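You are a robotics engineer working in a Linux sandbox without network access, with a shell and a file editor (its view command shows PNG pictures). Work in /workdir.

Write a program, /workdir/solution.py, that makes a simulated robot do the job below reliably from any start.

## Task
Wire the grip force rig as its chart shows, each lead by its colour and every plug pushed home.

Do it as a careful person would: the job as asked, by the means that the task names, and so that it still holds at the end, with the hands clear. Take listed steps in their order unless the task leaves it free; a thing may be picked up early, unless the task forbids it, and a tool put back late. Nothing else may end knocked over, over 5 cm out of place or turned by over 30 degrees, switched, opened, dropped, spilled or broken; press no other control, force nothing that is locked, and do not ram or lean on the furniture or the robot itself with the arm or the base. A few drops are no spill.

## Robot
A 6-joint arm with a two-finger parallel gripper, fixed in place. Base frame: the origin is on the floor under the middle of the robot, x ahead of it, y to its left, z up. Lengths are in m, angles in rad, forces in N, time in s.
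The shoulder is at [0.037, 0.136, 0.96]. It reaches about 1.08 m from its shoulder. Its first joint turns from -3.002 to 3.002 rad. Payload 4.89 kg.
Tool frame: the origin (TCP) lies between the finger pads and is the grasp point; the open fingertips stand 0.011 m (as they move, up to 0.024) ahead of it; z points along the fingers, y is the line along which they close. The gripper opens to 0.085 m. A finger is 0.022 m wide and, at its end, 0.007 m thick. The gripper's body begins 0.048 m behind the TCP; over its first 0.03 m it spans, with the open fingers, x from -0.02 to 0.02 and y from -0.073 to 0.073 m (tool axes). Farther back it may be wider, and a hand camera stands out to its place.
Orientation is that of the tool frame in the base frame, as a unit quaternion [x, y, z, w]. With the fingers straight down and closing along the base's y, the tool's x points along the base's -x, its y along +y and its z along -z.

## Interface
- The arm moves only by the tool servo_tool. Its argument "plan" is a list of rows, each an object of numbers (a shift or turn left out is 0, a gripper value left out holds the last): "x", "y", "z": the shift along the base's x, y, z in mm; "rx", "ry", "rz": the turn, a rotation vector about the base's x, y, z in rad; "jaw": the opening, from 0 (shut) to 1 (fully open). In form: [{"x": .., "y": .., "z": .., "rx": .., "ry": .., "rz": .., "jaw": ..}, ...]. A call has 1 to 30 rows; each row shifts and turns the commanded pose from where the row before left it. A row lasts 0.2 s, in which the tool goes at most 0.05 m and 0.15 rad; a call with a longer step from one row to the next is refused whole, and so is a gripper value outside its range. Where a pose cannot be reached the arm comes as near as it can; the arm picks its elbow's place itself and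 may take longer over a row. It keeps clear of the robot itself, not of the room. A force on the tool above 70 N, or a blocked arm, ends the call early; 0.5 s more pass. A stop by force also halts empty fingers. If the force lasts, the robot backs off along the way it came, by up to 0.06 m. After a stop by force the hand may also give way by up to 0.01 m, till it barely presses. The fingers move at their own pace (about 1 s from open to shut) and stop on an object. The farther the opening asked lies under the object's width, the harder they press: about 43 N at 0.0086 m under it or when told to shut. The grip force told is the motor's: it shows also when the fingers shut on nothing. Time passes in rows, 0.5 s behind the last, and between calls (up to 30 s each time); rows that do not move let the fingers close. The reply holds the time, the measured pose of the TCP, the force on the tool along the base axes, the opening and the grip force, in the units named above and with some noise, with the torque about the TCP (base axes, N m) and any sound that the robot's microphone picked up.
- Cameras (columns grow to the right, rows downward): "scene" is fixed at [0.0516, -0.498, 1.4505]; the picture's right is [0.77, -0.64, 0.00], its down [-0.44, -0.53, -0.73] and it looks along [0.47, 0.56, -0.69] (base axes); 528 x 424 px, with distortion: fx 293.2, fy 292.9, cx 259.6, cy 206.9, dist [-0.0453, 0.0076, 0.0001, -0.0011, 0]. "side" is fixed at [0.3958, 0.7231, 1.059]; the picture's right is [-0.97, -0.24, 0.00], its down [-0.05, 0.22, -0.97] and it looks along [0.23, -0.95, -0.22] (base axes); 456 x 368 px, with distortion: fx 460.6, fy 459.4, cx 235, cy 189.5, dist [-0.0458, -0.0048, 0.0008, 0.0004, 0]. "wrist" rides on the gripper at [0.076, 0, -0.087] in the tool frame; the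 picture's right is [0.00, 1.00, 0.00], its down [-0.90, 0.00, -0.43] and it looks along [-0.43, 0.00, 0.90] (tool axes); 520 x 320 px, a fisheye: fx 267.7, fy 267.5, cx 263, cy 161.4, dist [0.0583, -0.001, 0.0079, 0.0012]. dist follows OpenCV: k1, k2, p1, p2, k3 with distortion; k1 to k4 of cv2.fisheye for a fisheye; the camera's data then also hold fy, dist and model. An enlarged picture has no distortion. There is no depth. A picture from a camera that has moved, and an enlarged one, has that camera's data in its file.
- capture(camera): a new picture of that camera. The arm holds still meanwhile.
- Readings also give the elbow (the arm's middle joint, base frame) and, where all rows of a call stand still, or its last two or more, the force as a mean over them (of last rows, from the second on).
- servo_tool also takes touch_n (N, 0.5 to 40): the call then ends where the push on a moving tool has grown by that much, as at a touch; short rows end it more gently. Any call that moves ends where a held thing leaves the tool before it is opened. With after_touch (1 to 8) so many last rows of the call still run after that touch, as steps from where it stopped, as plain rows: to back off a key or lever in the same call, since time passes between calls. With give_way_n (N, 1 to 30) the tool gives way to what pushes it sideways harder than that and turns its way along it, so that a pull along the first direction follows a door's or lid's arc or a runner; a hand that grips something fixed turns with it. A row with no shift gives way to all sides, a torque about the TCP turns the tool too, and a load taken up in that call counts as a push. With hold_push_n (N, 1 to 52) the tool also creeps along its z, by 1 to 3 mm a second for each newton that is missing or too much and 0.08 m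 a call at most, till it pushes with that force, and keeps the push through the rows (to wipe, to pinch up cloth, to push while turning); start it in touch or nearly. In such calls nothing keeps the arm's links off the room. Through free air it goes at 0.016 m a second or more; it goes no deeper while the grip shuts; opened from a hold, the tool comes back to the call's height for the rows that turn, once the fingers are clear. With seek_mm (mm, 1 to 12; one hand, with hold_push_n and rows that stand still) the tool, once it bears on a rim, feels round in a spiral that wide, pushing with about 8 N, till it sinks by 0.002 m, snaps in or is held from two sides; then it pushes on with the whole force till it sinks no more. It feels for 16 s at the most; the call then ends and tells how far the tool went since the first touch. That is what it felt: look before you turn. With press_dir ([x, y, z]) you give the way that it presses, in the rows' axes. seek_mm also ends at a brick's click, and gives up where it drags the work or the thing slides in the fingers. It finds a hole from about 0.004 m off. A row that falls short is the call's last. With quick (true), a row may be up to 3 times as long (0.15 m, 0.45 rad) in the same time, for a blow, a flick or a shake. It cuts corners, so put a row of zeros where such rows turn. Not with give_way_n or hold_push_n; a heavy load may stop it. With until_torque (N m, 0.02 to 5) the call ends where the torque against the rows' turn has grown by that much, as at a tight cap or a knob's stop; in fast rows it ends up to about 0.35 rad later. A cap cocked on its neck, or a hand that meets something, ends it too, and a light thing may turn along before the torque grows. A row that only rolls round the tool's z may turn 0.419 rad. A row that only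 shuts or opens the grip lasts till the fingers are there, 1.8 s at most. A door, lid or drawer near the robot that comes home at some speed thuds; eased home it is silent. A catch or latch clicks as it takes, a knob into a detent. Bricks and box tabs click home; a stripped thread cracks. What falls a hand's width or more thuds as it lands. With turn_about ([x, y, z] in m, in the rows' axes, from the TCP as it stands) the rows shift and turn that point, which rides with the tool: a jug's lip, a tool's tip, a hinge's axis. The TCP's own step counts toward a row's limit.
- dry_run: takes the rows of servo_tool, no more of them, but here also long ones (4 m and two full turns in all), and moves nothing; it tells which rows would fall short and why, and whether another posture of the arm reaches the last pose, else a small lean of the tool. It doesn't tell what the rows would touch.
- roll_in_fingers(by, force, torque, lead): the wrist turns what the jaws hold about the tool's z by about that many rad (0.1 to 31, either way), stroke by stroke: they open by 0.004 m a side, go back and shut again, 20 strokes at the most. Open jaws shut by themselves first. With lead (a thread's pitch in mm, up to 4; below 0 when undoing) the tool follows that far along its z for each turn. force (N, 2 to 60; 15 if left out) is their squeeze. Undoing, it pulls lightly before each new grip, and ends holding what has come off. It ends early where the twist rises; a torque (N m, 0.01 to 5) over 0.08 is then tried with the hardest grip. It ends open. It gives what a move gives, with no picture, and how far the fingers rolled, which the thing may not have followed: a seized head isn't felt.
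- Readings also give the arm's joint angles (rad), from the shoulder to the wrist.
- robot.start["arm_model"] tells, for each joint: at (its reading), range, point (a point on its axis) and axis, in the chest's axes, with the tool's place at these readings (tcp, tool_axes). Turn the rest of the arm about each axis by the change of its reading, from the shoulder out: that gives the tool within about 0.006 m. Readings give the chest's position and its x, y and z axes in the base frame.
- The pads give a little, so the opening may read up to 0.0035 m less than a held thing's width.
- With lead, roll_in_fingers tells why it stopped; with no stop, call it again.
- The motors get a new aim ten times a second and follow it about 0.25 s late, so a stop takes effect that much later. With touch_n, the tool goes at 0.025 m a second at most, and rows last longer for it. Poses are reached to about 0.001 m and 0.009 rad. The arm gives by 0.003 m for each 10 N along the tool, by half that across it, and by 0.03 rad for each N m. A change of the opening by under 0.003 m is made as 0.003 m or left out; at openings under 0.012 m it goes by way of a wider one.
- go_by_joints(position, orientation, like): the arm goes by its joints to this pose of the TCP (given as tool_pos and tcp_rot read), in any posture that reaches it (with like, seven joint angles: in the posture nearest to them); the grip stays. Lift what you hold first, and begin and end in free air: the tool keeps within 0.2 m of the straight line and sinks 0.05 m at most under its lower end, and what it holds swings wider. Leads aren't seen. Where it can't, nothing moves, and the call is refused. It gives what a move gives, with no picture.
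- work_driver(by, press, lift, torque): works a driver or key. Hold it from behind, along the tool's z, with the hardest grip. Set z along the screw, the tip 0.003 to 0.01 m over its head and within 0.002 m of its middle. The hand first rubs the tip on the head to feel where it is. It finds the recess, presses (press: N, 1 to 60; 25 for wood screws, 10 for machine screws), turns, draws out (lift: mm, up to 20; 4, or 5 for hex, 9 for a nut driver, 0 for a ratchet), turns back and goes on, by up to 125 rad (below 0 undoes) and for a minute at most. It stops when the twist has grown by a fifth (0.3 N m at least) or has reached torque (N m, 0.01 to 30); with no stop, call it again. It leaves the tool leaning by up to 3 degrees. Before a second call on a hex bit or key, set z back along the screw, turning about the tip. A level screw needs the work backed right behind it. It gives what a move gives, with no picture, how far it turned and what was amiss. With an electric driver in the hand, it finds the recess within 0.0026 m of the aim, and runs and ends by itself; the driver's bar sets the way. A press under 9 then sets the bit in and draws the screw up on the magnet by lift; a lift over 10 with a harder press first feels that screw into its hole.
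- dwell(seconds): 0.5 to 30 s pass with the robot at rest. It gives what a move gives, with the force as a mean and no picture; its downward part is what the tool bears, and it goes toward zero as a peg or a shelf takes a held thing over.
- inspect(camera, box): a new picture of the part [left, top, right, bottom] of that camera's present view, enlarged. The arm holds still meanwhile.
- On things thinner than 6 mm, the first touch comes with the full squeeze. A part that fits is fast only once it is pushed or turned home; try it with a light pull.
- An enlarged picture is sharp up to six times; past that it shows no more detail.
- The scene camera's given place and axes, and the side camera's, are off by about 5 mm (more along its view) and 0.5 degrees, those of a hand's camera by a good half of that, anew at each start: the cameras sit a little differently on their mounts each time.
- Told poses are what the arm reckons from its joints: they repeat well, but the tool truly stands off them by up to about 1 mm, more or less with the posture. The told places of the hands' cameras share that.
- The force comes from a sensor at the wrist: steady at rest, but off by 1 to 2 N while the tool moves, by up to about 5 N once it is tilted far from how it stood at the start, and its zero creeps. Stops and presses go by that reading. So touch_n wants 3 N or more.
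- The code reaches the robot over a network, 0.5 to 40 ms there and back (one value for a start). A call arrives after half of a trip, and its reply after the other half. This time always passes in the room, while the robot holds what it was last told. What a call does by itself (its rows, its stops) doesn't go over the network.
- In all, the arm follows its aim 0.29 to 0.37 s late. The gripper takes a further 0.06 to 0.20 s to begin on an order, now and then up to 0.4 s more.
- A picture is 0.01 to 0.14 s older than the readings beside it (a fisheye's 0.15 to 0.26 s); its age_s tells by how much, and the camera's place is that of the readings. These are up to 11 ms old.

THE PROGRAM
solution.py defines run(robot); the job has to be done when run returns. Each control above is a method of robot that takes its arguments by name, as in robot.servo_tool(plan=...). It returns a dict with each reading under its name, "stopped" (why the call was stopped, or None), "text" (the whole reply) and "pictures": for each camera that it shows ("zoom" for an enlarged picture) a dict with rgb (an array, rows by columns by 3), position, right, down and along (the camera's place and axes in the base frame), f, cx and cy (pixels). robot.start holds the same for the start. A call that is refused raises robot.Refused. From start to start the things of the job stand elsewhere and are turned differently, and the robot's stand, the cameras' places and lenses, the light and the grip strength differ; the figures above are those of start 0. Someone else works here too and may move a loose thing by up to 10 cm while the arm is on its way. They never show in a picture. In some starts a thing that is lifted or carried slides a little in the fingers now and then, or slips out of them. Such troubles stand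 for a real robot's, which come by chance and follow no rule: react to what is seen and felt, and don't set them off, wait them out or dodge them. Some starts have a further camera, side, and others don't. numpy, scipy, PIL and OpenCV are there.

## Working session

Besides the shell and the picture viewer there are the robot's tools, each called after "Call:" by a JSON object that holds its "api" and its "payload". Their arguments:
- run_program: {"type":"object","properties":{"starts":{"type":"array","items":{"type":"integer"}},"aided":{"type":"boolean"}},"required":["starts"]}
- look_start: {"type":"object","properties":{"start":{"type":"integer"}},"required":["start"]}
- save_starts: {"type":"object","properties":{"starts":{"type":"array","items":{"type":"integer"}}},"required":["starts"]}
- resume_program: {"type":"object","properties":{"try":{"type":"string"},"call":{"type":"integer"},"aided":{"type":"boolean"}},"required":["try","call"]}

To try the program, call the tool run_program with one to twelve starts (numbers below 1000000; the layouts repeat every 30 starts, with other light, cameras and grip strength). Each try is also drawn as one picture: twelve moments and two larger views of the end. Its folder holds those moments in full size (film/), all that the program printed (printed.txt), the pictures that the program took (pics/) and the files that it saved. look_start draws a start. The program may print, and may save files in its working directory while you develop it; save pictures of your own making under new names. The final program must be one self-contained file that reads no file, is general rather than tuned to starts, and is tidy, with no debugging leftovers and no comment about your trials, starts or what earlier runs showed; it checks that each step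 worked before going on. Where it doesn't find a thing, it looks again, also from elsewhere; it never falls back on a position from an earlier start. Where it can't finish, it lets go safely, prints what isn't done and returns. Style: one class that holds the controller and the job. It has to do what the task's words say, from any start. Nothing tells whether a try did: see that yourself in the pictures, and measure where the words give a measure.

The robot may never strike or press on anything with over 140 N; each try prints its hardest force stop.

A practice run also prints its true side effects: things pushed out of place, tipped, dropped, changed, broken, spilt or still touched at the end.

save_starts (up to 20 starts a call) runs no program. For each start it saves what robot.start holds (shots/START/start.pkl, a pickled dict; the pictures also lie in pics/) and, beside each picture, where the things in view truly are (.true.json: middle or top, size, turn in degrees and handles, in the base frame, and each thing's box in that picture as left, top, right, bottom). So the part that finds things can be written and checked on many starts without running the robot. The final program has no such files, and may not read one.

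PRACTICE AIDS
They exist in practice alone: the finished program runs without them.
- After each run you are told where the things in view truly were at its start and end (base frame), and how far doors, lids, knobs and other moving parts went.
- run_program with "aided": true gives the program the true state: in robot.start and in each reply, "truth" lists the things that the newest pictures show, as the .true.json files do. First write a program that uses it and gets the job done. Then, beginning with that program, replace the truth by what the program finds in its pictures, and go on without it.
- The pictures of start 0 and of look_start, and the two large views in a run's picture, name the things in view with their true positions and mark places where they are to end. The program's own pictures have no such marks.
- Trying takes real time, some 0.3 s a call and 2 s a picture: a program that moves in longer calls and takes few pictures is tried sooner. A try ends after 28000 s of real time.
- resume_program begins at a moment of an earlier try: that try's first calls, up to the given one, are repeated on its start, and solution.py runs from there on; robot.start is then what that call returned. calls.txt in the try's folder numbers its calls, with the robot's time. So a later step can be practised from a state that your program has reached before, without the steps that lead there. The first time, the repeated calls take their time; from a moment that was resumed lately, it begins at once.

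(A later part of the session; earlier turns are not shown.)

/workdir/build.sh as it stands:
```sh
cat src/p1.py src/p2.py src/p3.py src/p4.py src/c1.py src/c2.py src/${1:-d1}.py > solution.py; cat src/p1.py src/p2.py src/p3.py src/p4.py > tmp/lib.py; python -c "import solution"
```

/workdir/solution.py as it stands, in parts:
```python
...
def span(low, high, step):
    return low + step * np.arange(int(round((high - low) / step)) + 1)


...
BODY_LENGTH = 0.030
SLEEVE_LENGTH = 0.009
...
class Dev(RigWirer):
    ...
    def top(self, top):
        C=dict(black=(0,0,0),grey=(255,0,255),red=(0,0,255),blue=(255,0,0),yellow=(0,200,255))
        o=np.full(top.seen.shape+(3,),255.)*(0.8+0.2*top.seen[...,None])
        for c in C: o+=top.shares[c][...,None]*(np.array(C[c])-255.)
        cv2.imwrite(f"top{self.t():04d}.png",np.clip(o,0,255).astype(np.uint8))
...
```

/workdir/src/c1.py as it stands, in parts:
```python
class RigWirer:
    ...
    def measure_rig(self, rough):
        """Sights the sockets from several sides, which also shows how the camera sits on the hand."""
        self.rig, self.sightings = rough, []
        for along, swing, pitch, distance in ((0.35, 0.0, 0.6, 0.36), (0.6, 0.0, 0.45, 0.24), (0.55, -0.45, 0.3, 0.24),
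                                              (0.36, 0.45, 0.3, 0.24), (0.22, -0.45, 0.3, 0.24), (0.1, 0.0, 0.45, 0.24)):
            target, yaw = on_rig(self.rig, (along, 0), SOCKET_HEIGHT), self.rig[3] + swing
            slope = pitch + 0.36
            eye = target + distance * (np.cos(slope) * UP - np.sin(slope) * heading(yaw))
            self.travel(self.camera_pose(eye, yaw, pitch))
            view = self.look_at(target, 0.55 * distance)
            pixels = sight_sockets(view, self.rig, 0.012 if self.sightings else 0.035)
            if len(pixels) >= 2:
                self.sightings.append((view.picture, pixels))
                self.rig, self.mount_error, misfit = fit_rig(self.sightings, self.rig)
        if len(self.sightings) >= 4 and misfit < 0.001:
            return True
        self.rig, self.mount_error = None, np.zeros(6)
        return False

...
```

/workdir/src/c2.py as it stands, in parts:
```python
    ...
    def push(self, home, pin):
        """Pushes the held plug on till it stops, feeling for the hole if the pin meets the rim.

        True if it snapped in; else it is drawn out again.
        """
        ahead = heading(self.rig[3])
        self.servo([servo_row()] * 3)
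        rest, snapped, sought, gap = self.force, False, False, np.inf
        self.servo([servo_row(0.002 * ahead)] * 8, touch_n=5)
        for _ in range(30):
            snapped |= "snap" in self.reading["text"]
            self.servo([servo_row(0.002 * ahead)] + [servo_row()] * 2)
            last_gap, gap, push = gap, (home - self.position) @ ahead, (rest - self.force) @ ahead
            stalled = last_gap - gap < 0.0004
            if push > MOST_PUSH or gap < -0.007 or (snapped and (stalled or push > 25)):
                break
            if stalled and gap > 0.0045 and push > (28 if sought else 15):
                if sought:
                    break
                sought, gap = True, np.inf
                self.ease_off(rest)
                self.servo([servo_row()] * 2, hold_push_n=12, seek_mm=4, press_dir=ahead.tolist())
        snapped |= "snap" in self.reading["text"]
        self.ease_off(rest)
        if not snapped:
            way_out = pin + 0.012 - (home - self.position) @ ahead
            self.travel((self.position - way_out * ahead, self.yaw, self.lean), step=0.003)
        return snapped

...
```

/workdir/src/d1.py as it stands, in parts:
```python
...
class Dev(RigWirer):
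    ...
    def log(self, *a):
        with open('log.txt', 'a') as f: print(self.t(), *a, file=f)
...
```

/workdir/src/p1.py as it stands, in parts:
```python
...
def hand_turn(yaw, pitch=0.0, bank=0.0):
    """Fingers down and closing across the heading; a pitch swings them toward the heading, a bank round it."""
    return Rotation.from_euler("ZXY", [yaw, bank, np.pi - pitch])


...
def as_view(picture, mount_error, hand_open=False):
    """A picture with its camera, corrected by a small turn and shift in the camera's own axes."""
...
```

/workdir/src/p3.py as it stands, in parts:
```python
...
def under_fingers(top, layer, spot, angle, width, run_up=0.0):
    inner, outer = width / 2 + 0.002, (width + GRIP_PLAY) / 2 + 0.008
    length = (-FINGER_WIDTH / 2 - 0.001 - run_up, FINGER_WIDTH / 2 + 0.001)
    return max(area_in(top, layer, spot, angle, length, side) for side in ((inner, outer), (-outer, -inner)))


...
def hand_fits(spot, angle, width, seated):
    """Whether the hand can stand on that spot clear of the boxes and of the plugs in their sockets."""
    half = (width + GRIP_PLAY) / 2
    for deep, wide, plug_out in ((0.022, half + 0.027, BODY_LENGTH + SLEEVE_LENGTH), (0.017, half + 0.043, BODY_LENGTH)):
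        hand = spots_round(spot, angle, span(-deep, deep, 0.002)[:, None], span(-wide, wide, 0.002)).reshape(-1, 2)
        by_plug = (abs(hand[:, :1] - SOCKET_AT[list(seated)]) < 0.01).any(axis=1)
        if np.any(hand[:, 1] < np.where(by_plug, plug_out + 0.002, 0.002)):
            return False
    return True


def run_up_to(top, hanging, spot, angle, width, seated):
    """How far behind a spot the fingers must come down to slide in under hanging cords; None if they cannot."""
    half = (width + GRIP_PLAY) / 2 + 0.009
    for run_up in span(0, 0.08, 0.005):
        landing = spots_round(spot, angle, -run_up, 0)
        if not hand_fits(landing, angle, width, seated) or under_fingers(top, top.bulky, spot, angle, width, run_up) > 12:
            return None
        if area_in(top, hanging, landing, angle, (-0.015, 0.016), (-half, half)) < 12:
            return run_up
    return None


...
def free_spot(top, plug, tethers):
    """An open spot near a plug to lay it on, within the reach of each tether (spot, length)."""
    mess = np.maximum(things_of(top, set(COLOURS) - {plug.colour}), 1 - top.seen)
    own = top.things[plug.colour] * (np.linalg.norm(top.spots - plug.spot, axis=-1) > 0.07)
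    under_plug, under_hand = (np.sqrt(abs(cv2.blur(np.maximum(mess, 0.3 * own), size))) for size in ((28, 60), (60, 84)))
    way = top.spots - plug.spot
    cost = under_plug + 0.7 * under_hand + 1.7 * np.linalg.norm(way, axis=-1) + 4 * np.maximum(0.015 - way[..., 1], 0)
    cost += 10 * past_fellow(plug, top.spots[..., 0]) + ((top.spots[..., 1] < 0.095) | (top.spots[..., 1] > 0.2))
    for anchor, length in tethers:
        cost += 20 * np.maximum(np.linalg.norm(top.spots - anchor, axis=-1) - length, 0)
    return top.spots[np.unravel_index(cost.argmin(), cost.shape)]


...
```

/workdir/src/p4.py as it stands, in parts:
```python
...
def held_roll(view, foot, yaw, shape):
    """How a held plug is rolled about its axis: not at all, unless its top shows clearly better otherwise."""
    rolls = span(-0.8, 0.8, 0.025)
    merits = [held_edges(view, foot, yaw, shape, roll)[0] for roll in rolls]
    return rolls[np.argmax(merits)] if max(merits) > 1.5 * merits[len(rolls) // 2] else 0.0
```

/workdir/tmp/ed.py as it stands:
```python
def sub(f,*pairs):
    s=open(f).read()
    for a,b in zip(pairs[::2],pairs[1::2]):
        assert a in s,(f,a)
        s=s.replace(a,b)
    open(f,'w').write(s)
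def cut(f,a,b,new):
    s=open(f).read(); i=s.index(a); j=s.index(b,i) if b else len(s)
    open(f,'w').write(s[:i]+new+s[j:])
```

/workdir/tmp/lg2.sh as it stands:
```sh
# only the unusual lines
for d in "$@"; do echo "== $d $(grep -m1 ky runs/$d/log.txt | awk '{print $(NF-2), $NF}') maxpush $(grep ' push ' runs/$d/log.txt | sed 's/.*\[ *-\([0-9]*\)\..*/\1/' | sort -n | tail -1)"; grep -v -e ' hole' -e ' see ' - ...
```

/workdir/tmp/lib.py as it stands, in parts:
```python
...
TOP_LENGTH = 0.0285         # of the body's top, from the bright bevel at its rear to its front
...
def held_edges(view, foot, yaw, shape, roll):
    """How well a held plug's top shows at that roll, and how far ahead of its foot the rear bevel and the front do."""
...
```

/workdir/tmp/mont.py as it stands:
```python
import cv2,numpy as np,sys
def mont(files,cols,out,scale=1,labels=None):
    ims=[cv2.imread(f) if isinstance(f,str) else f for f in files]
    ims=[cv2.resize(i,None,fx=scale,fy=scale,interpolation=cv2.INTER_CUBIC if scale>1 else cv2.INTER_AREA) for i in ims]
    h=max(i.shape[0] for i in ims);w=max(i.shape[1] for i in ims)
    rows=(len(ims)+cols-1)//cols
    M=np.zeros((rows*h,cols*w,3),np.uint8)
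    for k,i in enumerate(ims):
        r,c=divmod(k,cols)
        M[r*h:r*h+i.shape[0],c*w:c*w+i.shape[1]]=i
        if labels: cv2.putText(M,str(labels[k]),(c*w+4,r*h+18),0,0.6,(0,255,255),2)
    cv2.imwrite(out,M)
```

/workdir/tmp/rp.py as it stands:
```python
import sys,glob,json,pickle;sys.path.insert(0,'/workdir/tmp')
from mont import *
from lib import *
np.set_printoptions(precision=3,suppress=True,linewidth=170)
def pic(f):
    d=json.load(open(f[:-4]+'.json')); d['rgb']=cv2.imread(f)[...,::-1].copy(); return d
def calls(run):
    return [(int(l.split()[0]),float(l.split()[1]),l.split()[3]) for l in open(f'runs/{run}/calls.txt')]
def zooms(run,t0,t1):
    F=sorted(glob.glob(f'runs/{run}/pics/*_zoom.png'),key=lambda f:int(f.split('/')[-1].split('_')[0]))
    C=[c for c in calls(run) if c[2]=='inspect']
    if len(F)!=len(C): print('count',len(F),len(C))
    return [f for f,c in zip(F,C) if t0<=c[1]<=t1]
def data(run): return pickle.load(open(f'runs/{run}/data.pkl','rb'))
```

```bash
cd /workdir; sh tmp/lg2.sh $(cd runs; ls -d 020_*) | grep -v ' check ' | cut -c1-170; for d in runs/020_*; do tail -1 $d/log.txt | cut -c1-100; done
```

```text
== 020_start17 7.795e-01 0.779 maxpush 29
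72 plug red None [0.249 0.033] -24 0.92 0/0
107 SETBACK drawn out red [0.248 0.034]
== 020_start23 7.785e-01 0.7768 maxpush 19
478 plug blue 5 [0.455 0.08 ] -30 0.62 CORD 93 0/30
513 SETBACK drawn out blue [0.449 0.082]
== 020_start27 0.7788 0.777 maxpush 50
500 plug red None [0.202 0.06 ] 12 0.93 0/0
534 SETBACK drawn out red [0.202 0.06 ]
550 plug black 2 [0.107 0.138] -42 0.9 0/28
622 plug red None [0.3  0.04] 6 0.92 0/0
658 SETBACK drawn out red [0.3  0.04]
735   push 4.7/6 4.6/13 4.5/20 4.4/26 4.3/32 3.9/36 2.6/38 1.7/41 1.1/45 0.1/47 -1.1/49 -2.9/50 -2.5/9 -1.6/1 20.6/-0 [-50.  -3.  -2.] 0.004 False
761 SETBACK would not go in grey [0.274 0.22 ]
787   ROLL 7 0.0175
805   ROLL 9 0.0171
851 plug red 6 [0.254 0.092] 12 0.92 10/38
== 020_start32 7.793e-01 0.7779 maxpush 25
278 plug yellow 8 [0.541 0.027] 21 0.94 CORD 38 0/30
314 SETBACK drawn out yellow [0.542 0.028]
632   ROLL 16 0.0176
649   ROLL 16 0.0176
== 020_start42 0.001 0.7773 maxpush 29
497 plug grey None [0.267 0.028] -6 0.85 0/0
536 SETBACK drawn out grey [0.267 0.027]
581   STOP 4 [0.146 0.185] 0.029 [ 0. -0.  2.] 0.0132 touch
592 SETBACK askew black [0.253 0.09 ]
681 plug black 2 [0.146 0.176] -39 0.79 CORD 38 0/30
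714 SETBACK drawn out black [0.144 0.175]
803 plug grey 1 [0.175 0.103] -6 0.84 10/38
== 020_start47 7.793e-01 0.7777 maxpush 29
74 plug red None [0.249 0.033] -24 0.93 0/0
107 SETBACK drawn out red [0.249 0.033]
784 plug red 4 [0.266 0.075] 51 0.78 10/38
== 020_start53 7.788e-01 0.7773 maxpush 27
466 plug blue 5 [0.455 0.08 ] -30 0.62 CORD 93 0/30
501 SETBACK drawn out blue [0.448 0.083]
== 020_start57 0.7793 0.7778 maxpush 52
498 plug red None [0.202 0.06 ] 12 0.94 0/0
530 SETBACK drawn out red [0.202 0.059]
545 plug black 2 [0.107 0.137] -42 0.89 0/28
619 plug red None [0.299 0.04 ] 6 0.93 0/0
655 SETBACK drawn out red [0.3   0.039]
731   push 4.7/7 4.6/14 4.4/20 4.4/27 4.3/34 3.7/36 2.6/39 1.7/42 1.0/45 0.0/48 -1.2/50 -2.0/52 -1.4/10 -1.3/1 21.2/-0 [-52.  -3.  -1.] 0.0 False
757 SETBACK would not go in grey [0.272 0.213]
786   ROLL 7 0.0171
804   ROLL 6 0.0171
846 plug red 6 [0.255 0.093] 12 0.91 10/38
== 020_start62 7.788e-01 0.7757 maxpush 30
== 020_start66 7.791e-01 0.7793 maxpush 31
== 020_start69 0. 0.7769 maxpush 24
70 plug black None [0.091 0.027] 15 0.92 0/0
104 SETBACK drawn out black [0.092 0.028]
304 plug grey None [0.254 0.048] 18 0.93 0/0
339 SETBACK drawn out grey [0.255 0.048]
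432   STOP 4 [0.276 0.193] 0.028 [0. 2. 4.] 0.0204 touch
503   ROLL -19 0.0173
510   STOP 6 [0.193 0.09 ] 0.084 [ 3.  2. -2.] 0.0173 touch
512   STOP 4 [0.194 0.09 ] 0.043 [2. 1. 1.] 0.0173 touch
523 SETBACK held amiss grey [0.16  0.076]
537 plug grey 1 [0.204 0.084] -3 0.58 40/68
670 plug yellow None [0.538 0.042] -21 0.95 0/0
706 SETBACK drawn out yellow [0.538 0.042]
866 plug yellow 8 [0.504 0.089] 51 0.89 35/63
== 020_start72 7.784e-01 0.777 maxpush 28
510 plug grey None [0.266 0.027] -6 0.84 0/0
544 SETBACK drawn out grey [0.269 0.027]
590   STOP 4 [0.165 0.184] 0.029 [-2.  1.  6.] 0.0132 touch
601 SETBACK askew black [0.255 0.091]
759 SETBACK not there red [0.283 0.074]
778 SETBACK not there grey [0.013 0.293]
801 SETBACK not there grey [0.425 0.291]
820 plug grey 1 [0.155 0.09 ] 21 0.74 20/48
909 plug red 4 [0.28  0.075] 45 0.93 10/38
824 check [-4.0, -2.0, -3.2, -2.2, -2.2, -1.8, -2.0, -1.6, -1.2, -1.4]
815 check [-2.8, -2.2, -3.2, -2.2, -1.8, -1.6, -1.8, -1.8, -1.6, -1.6]
994 check [None, -3.2, -1.0, -2.8, -1.8, -2.2, -1.6, -1.8, -1.6, -1.6, -1.6]
845 check [-3.2, -1.4, -3.0, -1.6, -1.6, -1.6, -1.4, -1.4, -1.4, -1.6]
955 check [-3.2, -1.8, -3.2, -1.8, -1.6, -1.6, -1.8, -1.6, -1.4, -0.8]
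865 check [-2.6, -1.6, -3.2, -1.6, -1.8, -1.6, -1.6, -1.0, -1.2, -1.0]
807 check [-3.0, -1.6, -3.0, -2.0, -1.6, -1.6, -1.8, -1.6, -1.6, -1.6]
994 check [None, -3.2, -1.8, -2.4, -1.6, -1.8, -1.2, -1.4, -1.4, -1.4, -1.8]
802 check [-3.0, -2.4, -3.0, -2.4, -2.0, -1.8, -2.2, -1.8, -1.8, -2.0]
774 check [-3.0, -1.8, -3.0, -1.6, -1.8, -1.4, -1.4, -1.6, -1.6, -1.6]
950 check [-1.6, -2.6, -3.0, -2.2, -2.0, -1.6, -2.2, -1.6, -2.2, -2.2]
993 check [-3.0, -2.0, -2.6, -1.8, -2.2, -1.6, -2.2, -1.6, -1.4, -1.6]
```

```bash
cd /workdir && sed -n '/^6[5-9][0-9] \|^7[0-9][0-9] \|^8[0-3][0-9] /p' runs/020_start27/log.txt | cut -c1-200; echo; sed -n '/^4[0-9][0-9] \|^5[0-9][0-9] /p' runs/020_start69/log.txt | cut -c1-200; cat tmp/t20.py; python tmp/t20.py 020_start27 670 810
```

```text
658 SETBACK drawn out red [0.3  0.04]
675 plug grey 3 [0.275 0.221] -102 0.92 crowded 0/0
684   see 20.5 23.1: [22.6 22.8] 0.0168 [18.5, -0.1, 18.9, 88]
705   see 20.5 23.1: [22.7 22.5] 0.0171 [17.7, -0.2, 18.9, 87]
705   hole [0.  0.2 0.2]
735   push 4.7/6 4.6/13 4.5/20 4.4/26 4.3/32 3.9/36 2.6/38 1.7/41 1.1/45 0.1/47 -1.1/49 -2.9/50 -2.5/9 -1.6/1 20.6/-0 [-50.  -3.  -2.] 0.004 False
735   lay [0.237 0.186]
761 SETBACK would not go in grey [0.274 0.22 ]
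777 plug grey 3 [0.232 0.189] -36 0.91 0/0
787   ROLL 7 0.0175
787   see 20.5 20.0: [21.1 20.8] 0.0175 [19.7, 0.5, 18.8, 89]
805   ROLL 9 0.0171
805   see 20.5 20.0: [20.9 20.5] 0.0171 [19.3, 0.4, 18.3, 89]
805   hole [0.  0.1 0.3]
826   push 4.2/3 3.8/9 2.7/12 1.5/13 -0.3/15! -1.2/18 -1.3/23 -1.1/5 -1.0/1 [-23.  -3.   2.] 0.002 True

421 plug red 4 [0.27  0.193] 90 0.92 0/0
432   STOP 4 [0.276 0.193] 0.028 [0. 2. 4.] 0.0204 stopped in row 13: the force on the tool changed by as much 
435   see 20.5 21.8: [21.1 21.1] 0.0119 [19.0, -0.4, 21.1, 90]
453   see 20.5 21.8: [21.5 21.5] 0.0119 [20.3, -0.7, 21.0, 90]
453   hole [-0.   0.3  0.1]
470   push 6.3/3 5.2/5 4.2/8 3.4/11 1.1/12 -1.3/12! -1.4/16 -1.3/3 [-16.   3.   1.] -0.004 True
494 plug grey 1 [0.159 0.076] 21 0.89 0/0
503   ROLL -19 0.0173
503   see 20.5 19.9: [11.  11.6] 0.0173 [18.7, -0.2, 19.2, 90]
503   lay [0.227 0.095]
510   STOP 6 [0.193 0.09 ] 0.084 [ 3.  2. -2.] 0.0173 stopped in row 25: the force on the tool changed by as much 
512   STOP 4 [0.194 0.09 ] 0.043 [2. 1. 1.] 0.0173 stopped in row 12: the force on the tool changed by as much 
523 SETBACK held amiss grey [0.16  0.076]
537 plug grey 1 [0.204 0.084] -3 0.58 40/68
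553   see 20.5 21.0: [18.1 18.3] 0.0167 [17.4, -0.4, 20.6, 90]
566   see 20.5 21.0: [18.5 18.6] 0.0167 [17.6, -1.1, 20.6, 90]
566   hole [-0.   0.4  0.2]
581   push 6.2/2 5.3/6 3.5/10 2.2/11 2.1/14 -0.7/14! -0.7/19 -0.4/1 [-19.   0.   4.] 0.004 True
from rp import *
run=sys.argv[1]; t0,t1=float(sys.argv[2]),float(sys.argv[3])
D=data(run); ims=[]
for d in D:
    if 'time' in d and t0<=d['time']<=t1:
        for k in ('close','pic'):
            if k in d:
                im=cv2.resize(d[k]['rgb'][...,::-1],(320,320),interpolation=cv2.INTER_AREA).copy()
                cv2.putText(im,f"{k} {d['time']}",(4,18),0,.6,(0,0,255),2); ims.append(im)
while len(ims)%5: ims.append(ims[0]*0)
cv2.imwrite('tmp/m.png',np.vstack([np.hstack(ims[i:i+5]) for i in range(0,len(ims),5)]))
print(len(ims))
10
```

View /workdir/tmp/m.png

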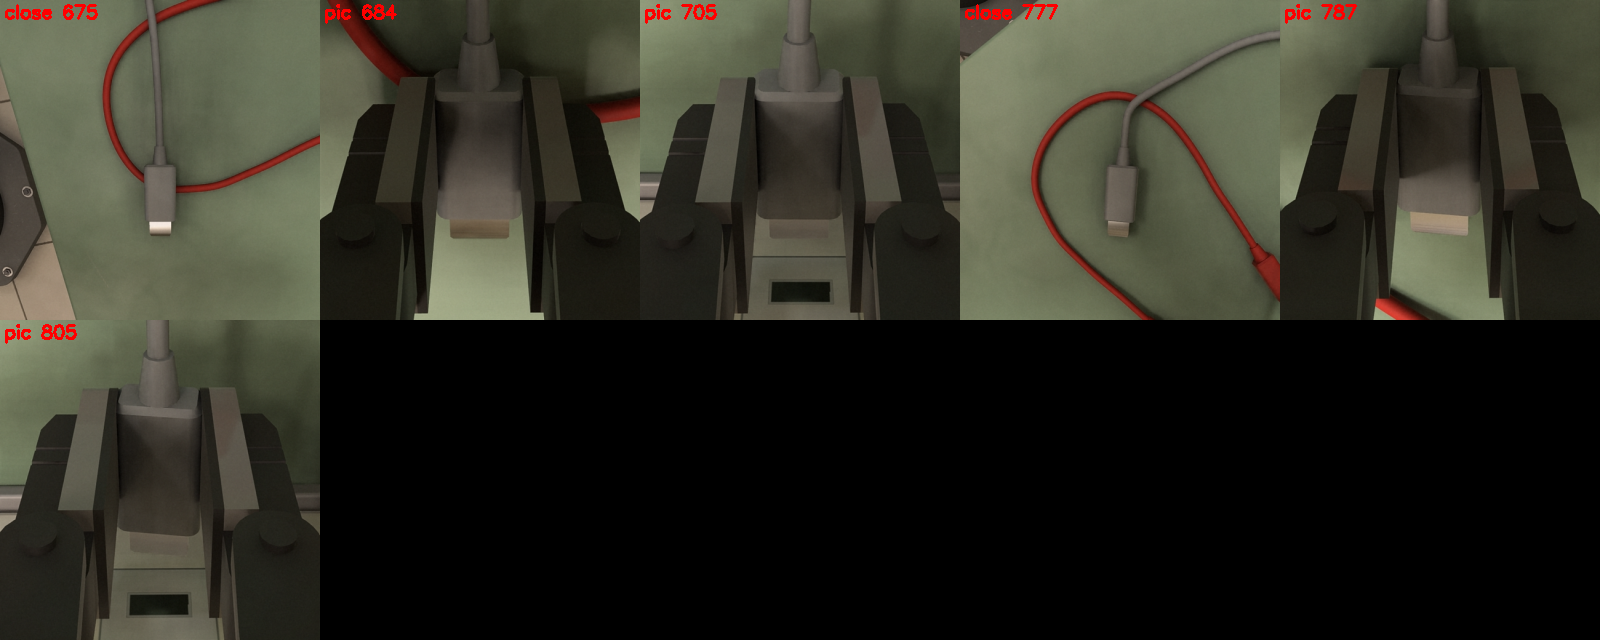

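```bash
cd /workdir && cat > tmp/t26.py <<'E'
import glob,re,numpy as np
rows=[]
for f in sorted(glob.glob('runs/01[5-9]_*/log.txt')+glob.glob('runs/02*_*/log.txt')):
    first=False
    for l in open(f):
        if ' plug ' in l and 'SETBACK' not in l: first=True; pl=l.strip()
        m=re.match(r'(\d+)\s+see (\S+) (\S+): \[\s*(\S+)\s+(\S+)\s*\] (\S+) \[(\S+), (\S+), (\S+), (\d+)\]',l)
        if m and first:
            first=False
            t,e,b,r,fr,o,tf,ty,tb,tilt=map(float,m.groups())
            rows.append((f[5:-8],t,pl.split()[2],(r+fr)/2-e,r-fr,tf-e,b-tb,tilt,' '.join(pl.split()[-3:])))
A=np.array([r[3:8] for r in rows])
ok=abs(A[:,3])<15
print(len(A)); print('shift',np.percentile(A[ok,0],[1,5,50,95,99]).round(1),'truefront',np.percentile(A[ok,2],[1,5,50,95,99]).round(1),'raised',np.percentile(A[ok,3],[1,5,50,95,99]).round(1))
for r in rows:
    if (r[3]>1.3 or r[6]>1.9) and abs(r[6])<15: print(r[0],r[1],r[2],np.round(r[3:8],1),r[8])
E
python tmp/t26.py
```

```text
524
shift [-2.8 -1.6 -0.2  1.4  5.2] truefront [-3.3 -2.3 -0.9  0.9  4.9] raised [-1.5 -0.8  0.   1.1  4.1]
015_start2 720.0 red [ 5.5 -0.6  5.   0.2 91. ] -6 0.83 0/0
015_start3 431.0 blue [ 1.6  0.2  1.  -0.2 89. ] 24 0.82 10/38
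015_start7 698.0 red [ 1.8  0.   1.3  0.1 90. ] -15 0.9 0/0
015_start8 783.0 red [ 3.4 -0.6  2.2  1.1 90. ] 18 0.9 0/0
016_start17 694.0 grey [ 1.8 -2.8 -3.3  0.6 85. ] -108 0.91 0/0
016_start17 772.0 grey [ 3.   1.7 -0.2  1.6 85. ] 0 0.91 0/0
016_start17 1000.0 grey [ 3.  -3.3 -2.   0.6 88. ] -129 0.92 0/0
016_start17 1048.0 grey [ 2.5 -0.6 -0.8  1.6 90. ] -60 0.9 0/0
016_start23 762.0 blue [ 2.4  0.4 -1.5  7.1 67. ] 105 0.92 0/0
016_start23 832.0 blue [-7.4  0.4 -2.3  5.1 75. ] 48 0.84 0/0
016_start23 965.0 blue [ 2.7 -0.6 -0.7  3.1 88. ] -18 0.85 0/0
016_start23 1316.0 blue [-6.6  0.3 -1.  10.1 83. ] 0.79 crowded 0/0
016_start23 1798.0 blue [ 4.2 -4.1  4.7  1.1 91. ] 0.85 crowded 0/0
016_start23 2066.0 blue [ 5.2  0.3  0.8  4.5 81. ] -48 0.85 0/28
016_start27 671.0 grey [ 8.5 -0.2 -0.8  4.4 89. ] 0.91 crowded 0/0
016_start27 743.0 grey [ 0.5  0.2 -2.5  2.4 87. ] -39 0.91 0/0
016_start27 942.0 red [ 3.1  0.   2.   1.  90. ] 21 0.88 0/28
017_start16 290.0 blue [ 1.5  0.2  1.2 -0.3 90. ] -39 0.95 0/0
019_start17 411.0 blue [ 1.4  0.1  0.5  0.1 90. ] 21 0.95 0/0
019_start17 765.0 red [ 5.  -3.3  5.3 -0.4 90. ] 54 0.81 0/28
019_start29 158.0 yellow [ 1.4  0.2  1.6 -0.5 90. ] 63 0.94 0/0
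019_start32 700.0 red [ 7.9 -0.6  6.7 -0.3 91. ] 3 0.81 0/0
019_start39 456.0 red [ 2.2  0.3  0.1  0.1 89. ] 93 0.93 0/0
019_start39 718.0 blue [ 1.5  0.2  1.1  0.6 90. ] 0.96 crowded 0/0
020_start17 408.0 blue [ 1.6  0.1  0.4  0.  90. ] 21 0.94 0/0
020_start17 684.0 grey [ 3.1 -0.3  0.1  0.5 85. ] -30 0.92 0/0
020_start27 566.0 black [ 1.4 -0.1 -0.5  0.6 90. ] -42 0.9 0/28
020_start27 684.0 grey [ 2.2 -0.2 -2.   4.2 88. ] 0.92 crowded 0/0
020_start32 632.0 grey [-0.1  1.7 -1.7  2.7 86. ] 0.92 crowded 0/0
020_start32 705.0 red [ 8.6 -0.1  6.9 -0.3 92. ] 0 0.79 0/0
020_start42 565.0 black [-2.7  3.2 -4.6  2.3 81. ] 0.89 crowded 0/0
020_start57 680.0 grey [ 1.4 -0.5 -1.9  3.7 88. ] 0.91 crowded 0/0
020_start62 586.0 grey [ 3.1 -2.8 -1.4  2.2 85. ] 0.91 crowded 0/0
020_start62 662.0 red [ 8.4 -0.5  7.1  0.2 91. ] 0 0.79 0/0
020_start72 575.0 black [-2.8  3.2 -6.1  2.6 81. ] 0.9 crowded 0/0
```

```bash
cd /workdir && python - <<'E'
import sys; sys.path.insert(0,'tmp')
from rp import *
for d in data('020_start69'):
    if 'pic' in d and d['time'] in (503,):
        sh=d['shape']; turn=Rotation.from_quat(d['quat']); level=turn*hand_turn(0,d['lean']).inv()
        foot=d['pos']+level.apply([d['front']-.015,0,-d['below']-sh.height/2]); a=turn.as_matrix().T[1]; yaw=np.arctan2(-a[0],a[1])
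        v=as_view(d['pic'],d['err'])
        for r in (0,-.33): m,e=held_edges(v,foot,yaw,sh,r); print(r,m,(1000*(d['front']-.015+e+(TOP_LENGTH,0))).round(1))
E
python tmp/t20.py 020_start69 490 570
```

```text
0 0.22114744037389755 [20.2 20.1]
-0.33 0.40332095324993134 [11.  10.7]
5
```

View /workdir/tmp/m.png

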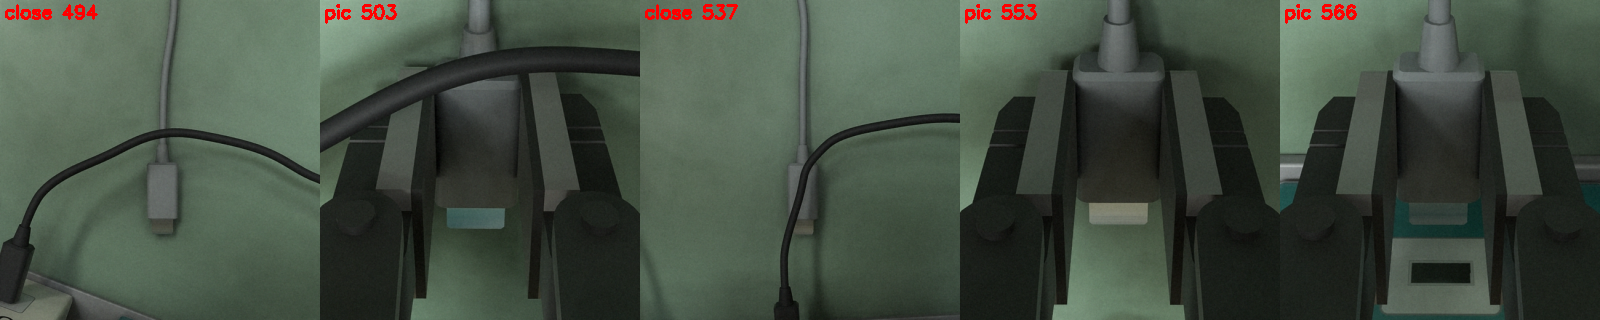

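```bash
cd /workdir && mkdir -p old/src020 && cp src/* old/src020/ && cat > tmp/e41.py <<'E'
from ed import *
cut('src/p4.py','    rolls = span(-0.8',None,'''    best, to_beat = 0.0, 1.5 * held_edges(view, foot, yaw, shape, 0.0)[0]
    for roll in span(-0.8, 0.8, 0.025):
        merit, edges = held_edges(view, foot, yaw, shape, roll)
        if merit > to_beat and abs(edges.mean()) < 0.006:
            best, to_beat = roll, merit
    return best
''')
sub('src/c2.py','''            if stalled and gap > 0.0045 and push > (28 if sought else 15):
''','''            if stalled and push > (28 if sought else 15) and gap > (0.0045 if push < 23 else 0.0035):
''')
E
PYTHONPATH=tmp python tmp/e41.py && sh build.sh f1 && awk 'length>120{print FILENAME": "FNR": "length}' solution.py; python -m pyflakes solution.py 2>&1 | head; python - <<'E'
import re,ast
s=open('/workdir/solution.py').read()
t=ast.parse(s)
names=set()
for n in ast.walk(t):
    if isinstance(n,ast.FunctionDef): names.add(n.name)
for n in t.body:
    if isinstance(n,ast.Assign):
        for x in n.targets: names.add(x.id)
for n in sorted(names):
    c=len(re.findall(r'\b'+n+r'\b',s))
    if c<2: print('unused',n)
for a in sorted(set(re.findall(r'self\.(\w+)',s))):
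    if len(re.findall(r'\b'+a+r'\b',s))<2: print('attr',a)
print(len(s.splitlines()))
E
```

```text
solution.py: 477: 121
solution.py: 490: 122
solution.py: 567: 121
solution.py: 788: 121
python3.13: No module named pyflakes
unused __init__
unused run
1188
```

```bash
cd /workdir && cat > tmp/e42.py <<'E'
from ed import *
sub('src/p3.py',
'''    for deep, wide, plug_out in ((0.022, half + 0.027, BODY_LENGTH + SLEEVE_LENGTH), (0.017, half + 0.043, BODY_LENGTH)):
''','''    for deep, wide, plug_out in ((0.022, half + 0.027, BODY_LENGTH + SLEEVE_LENGTH),
                                 (0.017, half + 0.043, BODY_LENGTH)):
''',
'''        if not hand_fits(landing, angle, width, seated) or under_fingers(top, top.bulky, spot, angle, width, run_up) > 12:
''','''        blocked = under_fingers(top, top.bulky, spot, angle, width, run_up) > 12
        if blocked or not hand_fits(landing, angle, width, seated):
''',
'''    under_plug, under_hand = (np.sqrt(abs(cv2.blur(np.maximum(mess, 0.3 * own), size))) for size in ((28, 60), (60, 84)))
''','''    mess = np.maximum(mess, 0.3 * own)
    under_plug, under_hand = (np.sqrt(abs(cv2.blur(mess, size))) for size in ((28, 60), (60, 84)))
''')
sub('src/c1.py',
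'''        for along, swing, pitch, distance in ((0.35, 0.0, 0.6, 0.36), (0.6, 0.0, 0.45, 0.24), (0.55, -0.45, 0.3, 0.24),
                                              (0.36, 0.45, 0.3, 0.24), (0.22, -0.45, 0.3, 0.24), (0.1, 0.0, 0.45, 0.24)):
''','''        stands = ((0.35, 0.0, 0.6, 0.36), (0.6, 0.0, 0.45, 0.24), (0.55, -0.45, 0.3, 0.24),
                  (0.36, 0.45, 0.3, 0.24), (0.22, -0.45, 0.3, 0.24), (0.1, 0.0, 0.45, 0.24))
        for along, swing, pitch, distance in stands:
''')
E
PYTHONPATH=tmp python tmp/e42.py && sh build.sh f1 && awk 'length>120{print FILENAME": "FNR": "length}' solution.py; grep -n 'open(\|print(\|pickle\|imwrite\|truth' solution.py; sed -n '/def carry_in/,/def ease_off/p' solution.py; tail -25 solution.py; md5sum solution.py
```

```text
1186:            print(f"Not done: {problem}. Sockets still empty, counted from the left: {empty}")
    def carry_in(self, grip, socket):
        """Carries the held plug to its socket and pushes it home; returns the setback that was met, or None."""
        kind, yaw = SOCKET_KIND[socket], self.rig[3]
        shape, ahead, mouth = PLUGS[kind], heading(yaw), socket_places(self.rig)[socket]
        drop = self.position[2] - self.above(0)[2]
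        pads, leeway = PAD_REACH * np.sin(self.lean), 0.0012 * (1 + 2.7 * self.lean)
        if self.back_away(grip.back_out):
            return "held back"
        expected = pads + grip.to_plug + BODY_LENGTH / 2
        fronts = self.plug_in_view(shape, expected, drop)
        front = np.median([expected, *fronts])
        if np.ptp(fronts) > 2.5 * leeway and self.setbacks[self.wiring[socket]].count("askew") < 2:
            return "askew"
        if not 0.017 < front - pads < 0.03 or abs(self.plug_roll) > MOST_BANK:
            return "held amiss"
        over_axis = (drop - axis_height(shape, self.plug_roll)) * UP
        stand_off = mouth - (front + shape.pin + 0.016) * ahead + over_axis
        way_in = on_rig(self.rig, spot_of(self.rig, stand_off - 0.015 * ahead), CARRY_HEIGHT)
        if self.creep((self.above(CARRY_HEIGHT), self.yaw), (way_in, yaw), (stand_off, yaw), limit=6):
            return "held back"
        self.settle(stand_off, yaw)
        slid = min(abs(self.plug_in_view(shape, expected, drop) - fronts))
        if slid > leeway or self.opening < grip.width - 0.003 or abs(self.plug_roll) > MOST_BANK:
            return "slipped"
        hole = hole_middle(self.look_at(mouth, 0.025), mouth, yaw, kind, 0.0025)
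        if hole is not None:
            mouth = mouth + leftward(yaw) * ((hole - mouth) @ leftward(yaw))
        self.bank = -self.plug_roll
        home = mouth - front * ahead + Rotation.from_rotvec(self.bank * ahead).apply(over_axis)
        self.settle(home - (shape.pin + 0.003) * ahead, yaw)
        return None if self.push(home, shape.pin) else "would not go in"

    def push(self, home, pin):
        """Pushes the held plug on till it stops, feeling for the hole if the pin meets the rim.

        True if it snapped in; else it is drawn out again.
        """
        ahead = heading(self.rig[3])
        self.servo([servo_row()] * 3)
        rest, snapped, sought, gap = self.force, False, False, np.inf
        self.servo([servo_row(0.002 * ahead)] * 8, touch_n=5)
        for _ in range(30):
            snapped |= "snap" in self.reading["text"]
            self.servo([servo_row(0.002 * ahead)] + [servo_row()] * 2)
            last_gap, gap, push = gap, (home - self.position) @ ahead, (rest - self.force) @ ahead
            stalled = last_gap - gap < 0.0004
            if push > MOST_PUSH or gap < -0.007 or (snapped and (stalled or push > 25)):
                break
            if stalled and push > (28 if sought else 15) and gap > (0.0045 if push < 23 else 0.0035):
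                if sought:
                    break
                sought, gap = True, np.inf
                self.ease_off(rest)
                self.servo([servo_row()] * 2, hold_push_n=12, seek_mm=4, press_dir=ahead.tolist())
        snapped |= "snap" in self.reading["text"]
        self.ease_off(rest)
        if not snapped:
            way_out = pin + 0.012 - (home - self.position) @ ahead
            self.travel((self.position - way_out * ahead, self.yaw, self.lean), step=0.003)
        return snapped

    def ease_off(self, rest):
            searches = searches + 1 if setback in ("not there", "no grip") else 0
        raise RuntimeError("too many goes went wrong")

    def withdraw(self):
        """Sets down whatever is held and takes the hand clear."""
        if self.opening < 0.02 and self.reading["grasp_force"] > 5:
            self.lower()
            self.set_opening(self.opening + GRIP_PLAY)
        self.creep((self.above(FREE_HEIGHT), self.yaw))

    def do_job(self):
        try:
            self.find_rig()
            self.read_chart()
            self.feel_table()
            self.wire()
        except (RuntimeError, self.robot.Refused) as problem:
            empty = [socket + 1 for socket in range(len(SOCKET_AT)) if socket not in self.seated]
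            print(f"Not done: {problem}. Sockets still empty, counted from the left: {empty}")
            if self.rig is not None:
                self.withdraw()


def run(robot):
    RigWirer(robot).do_job()
af74b9ab7e0793120097be0c1c802194  solution.py
```

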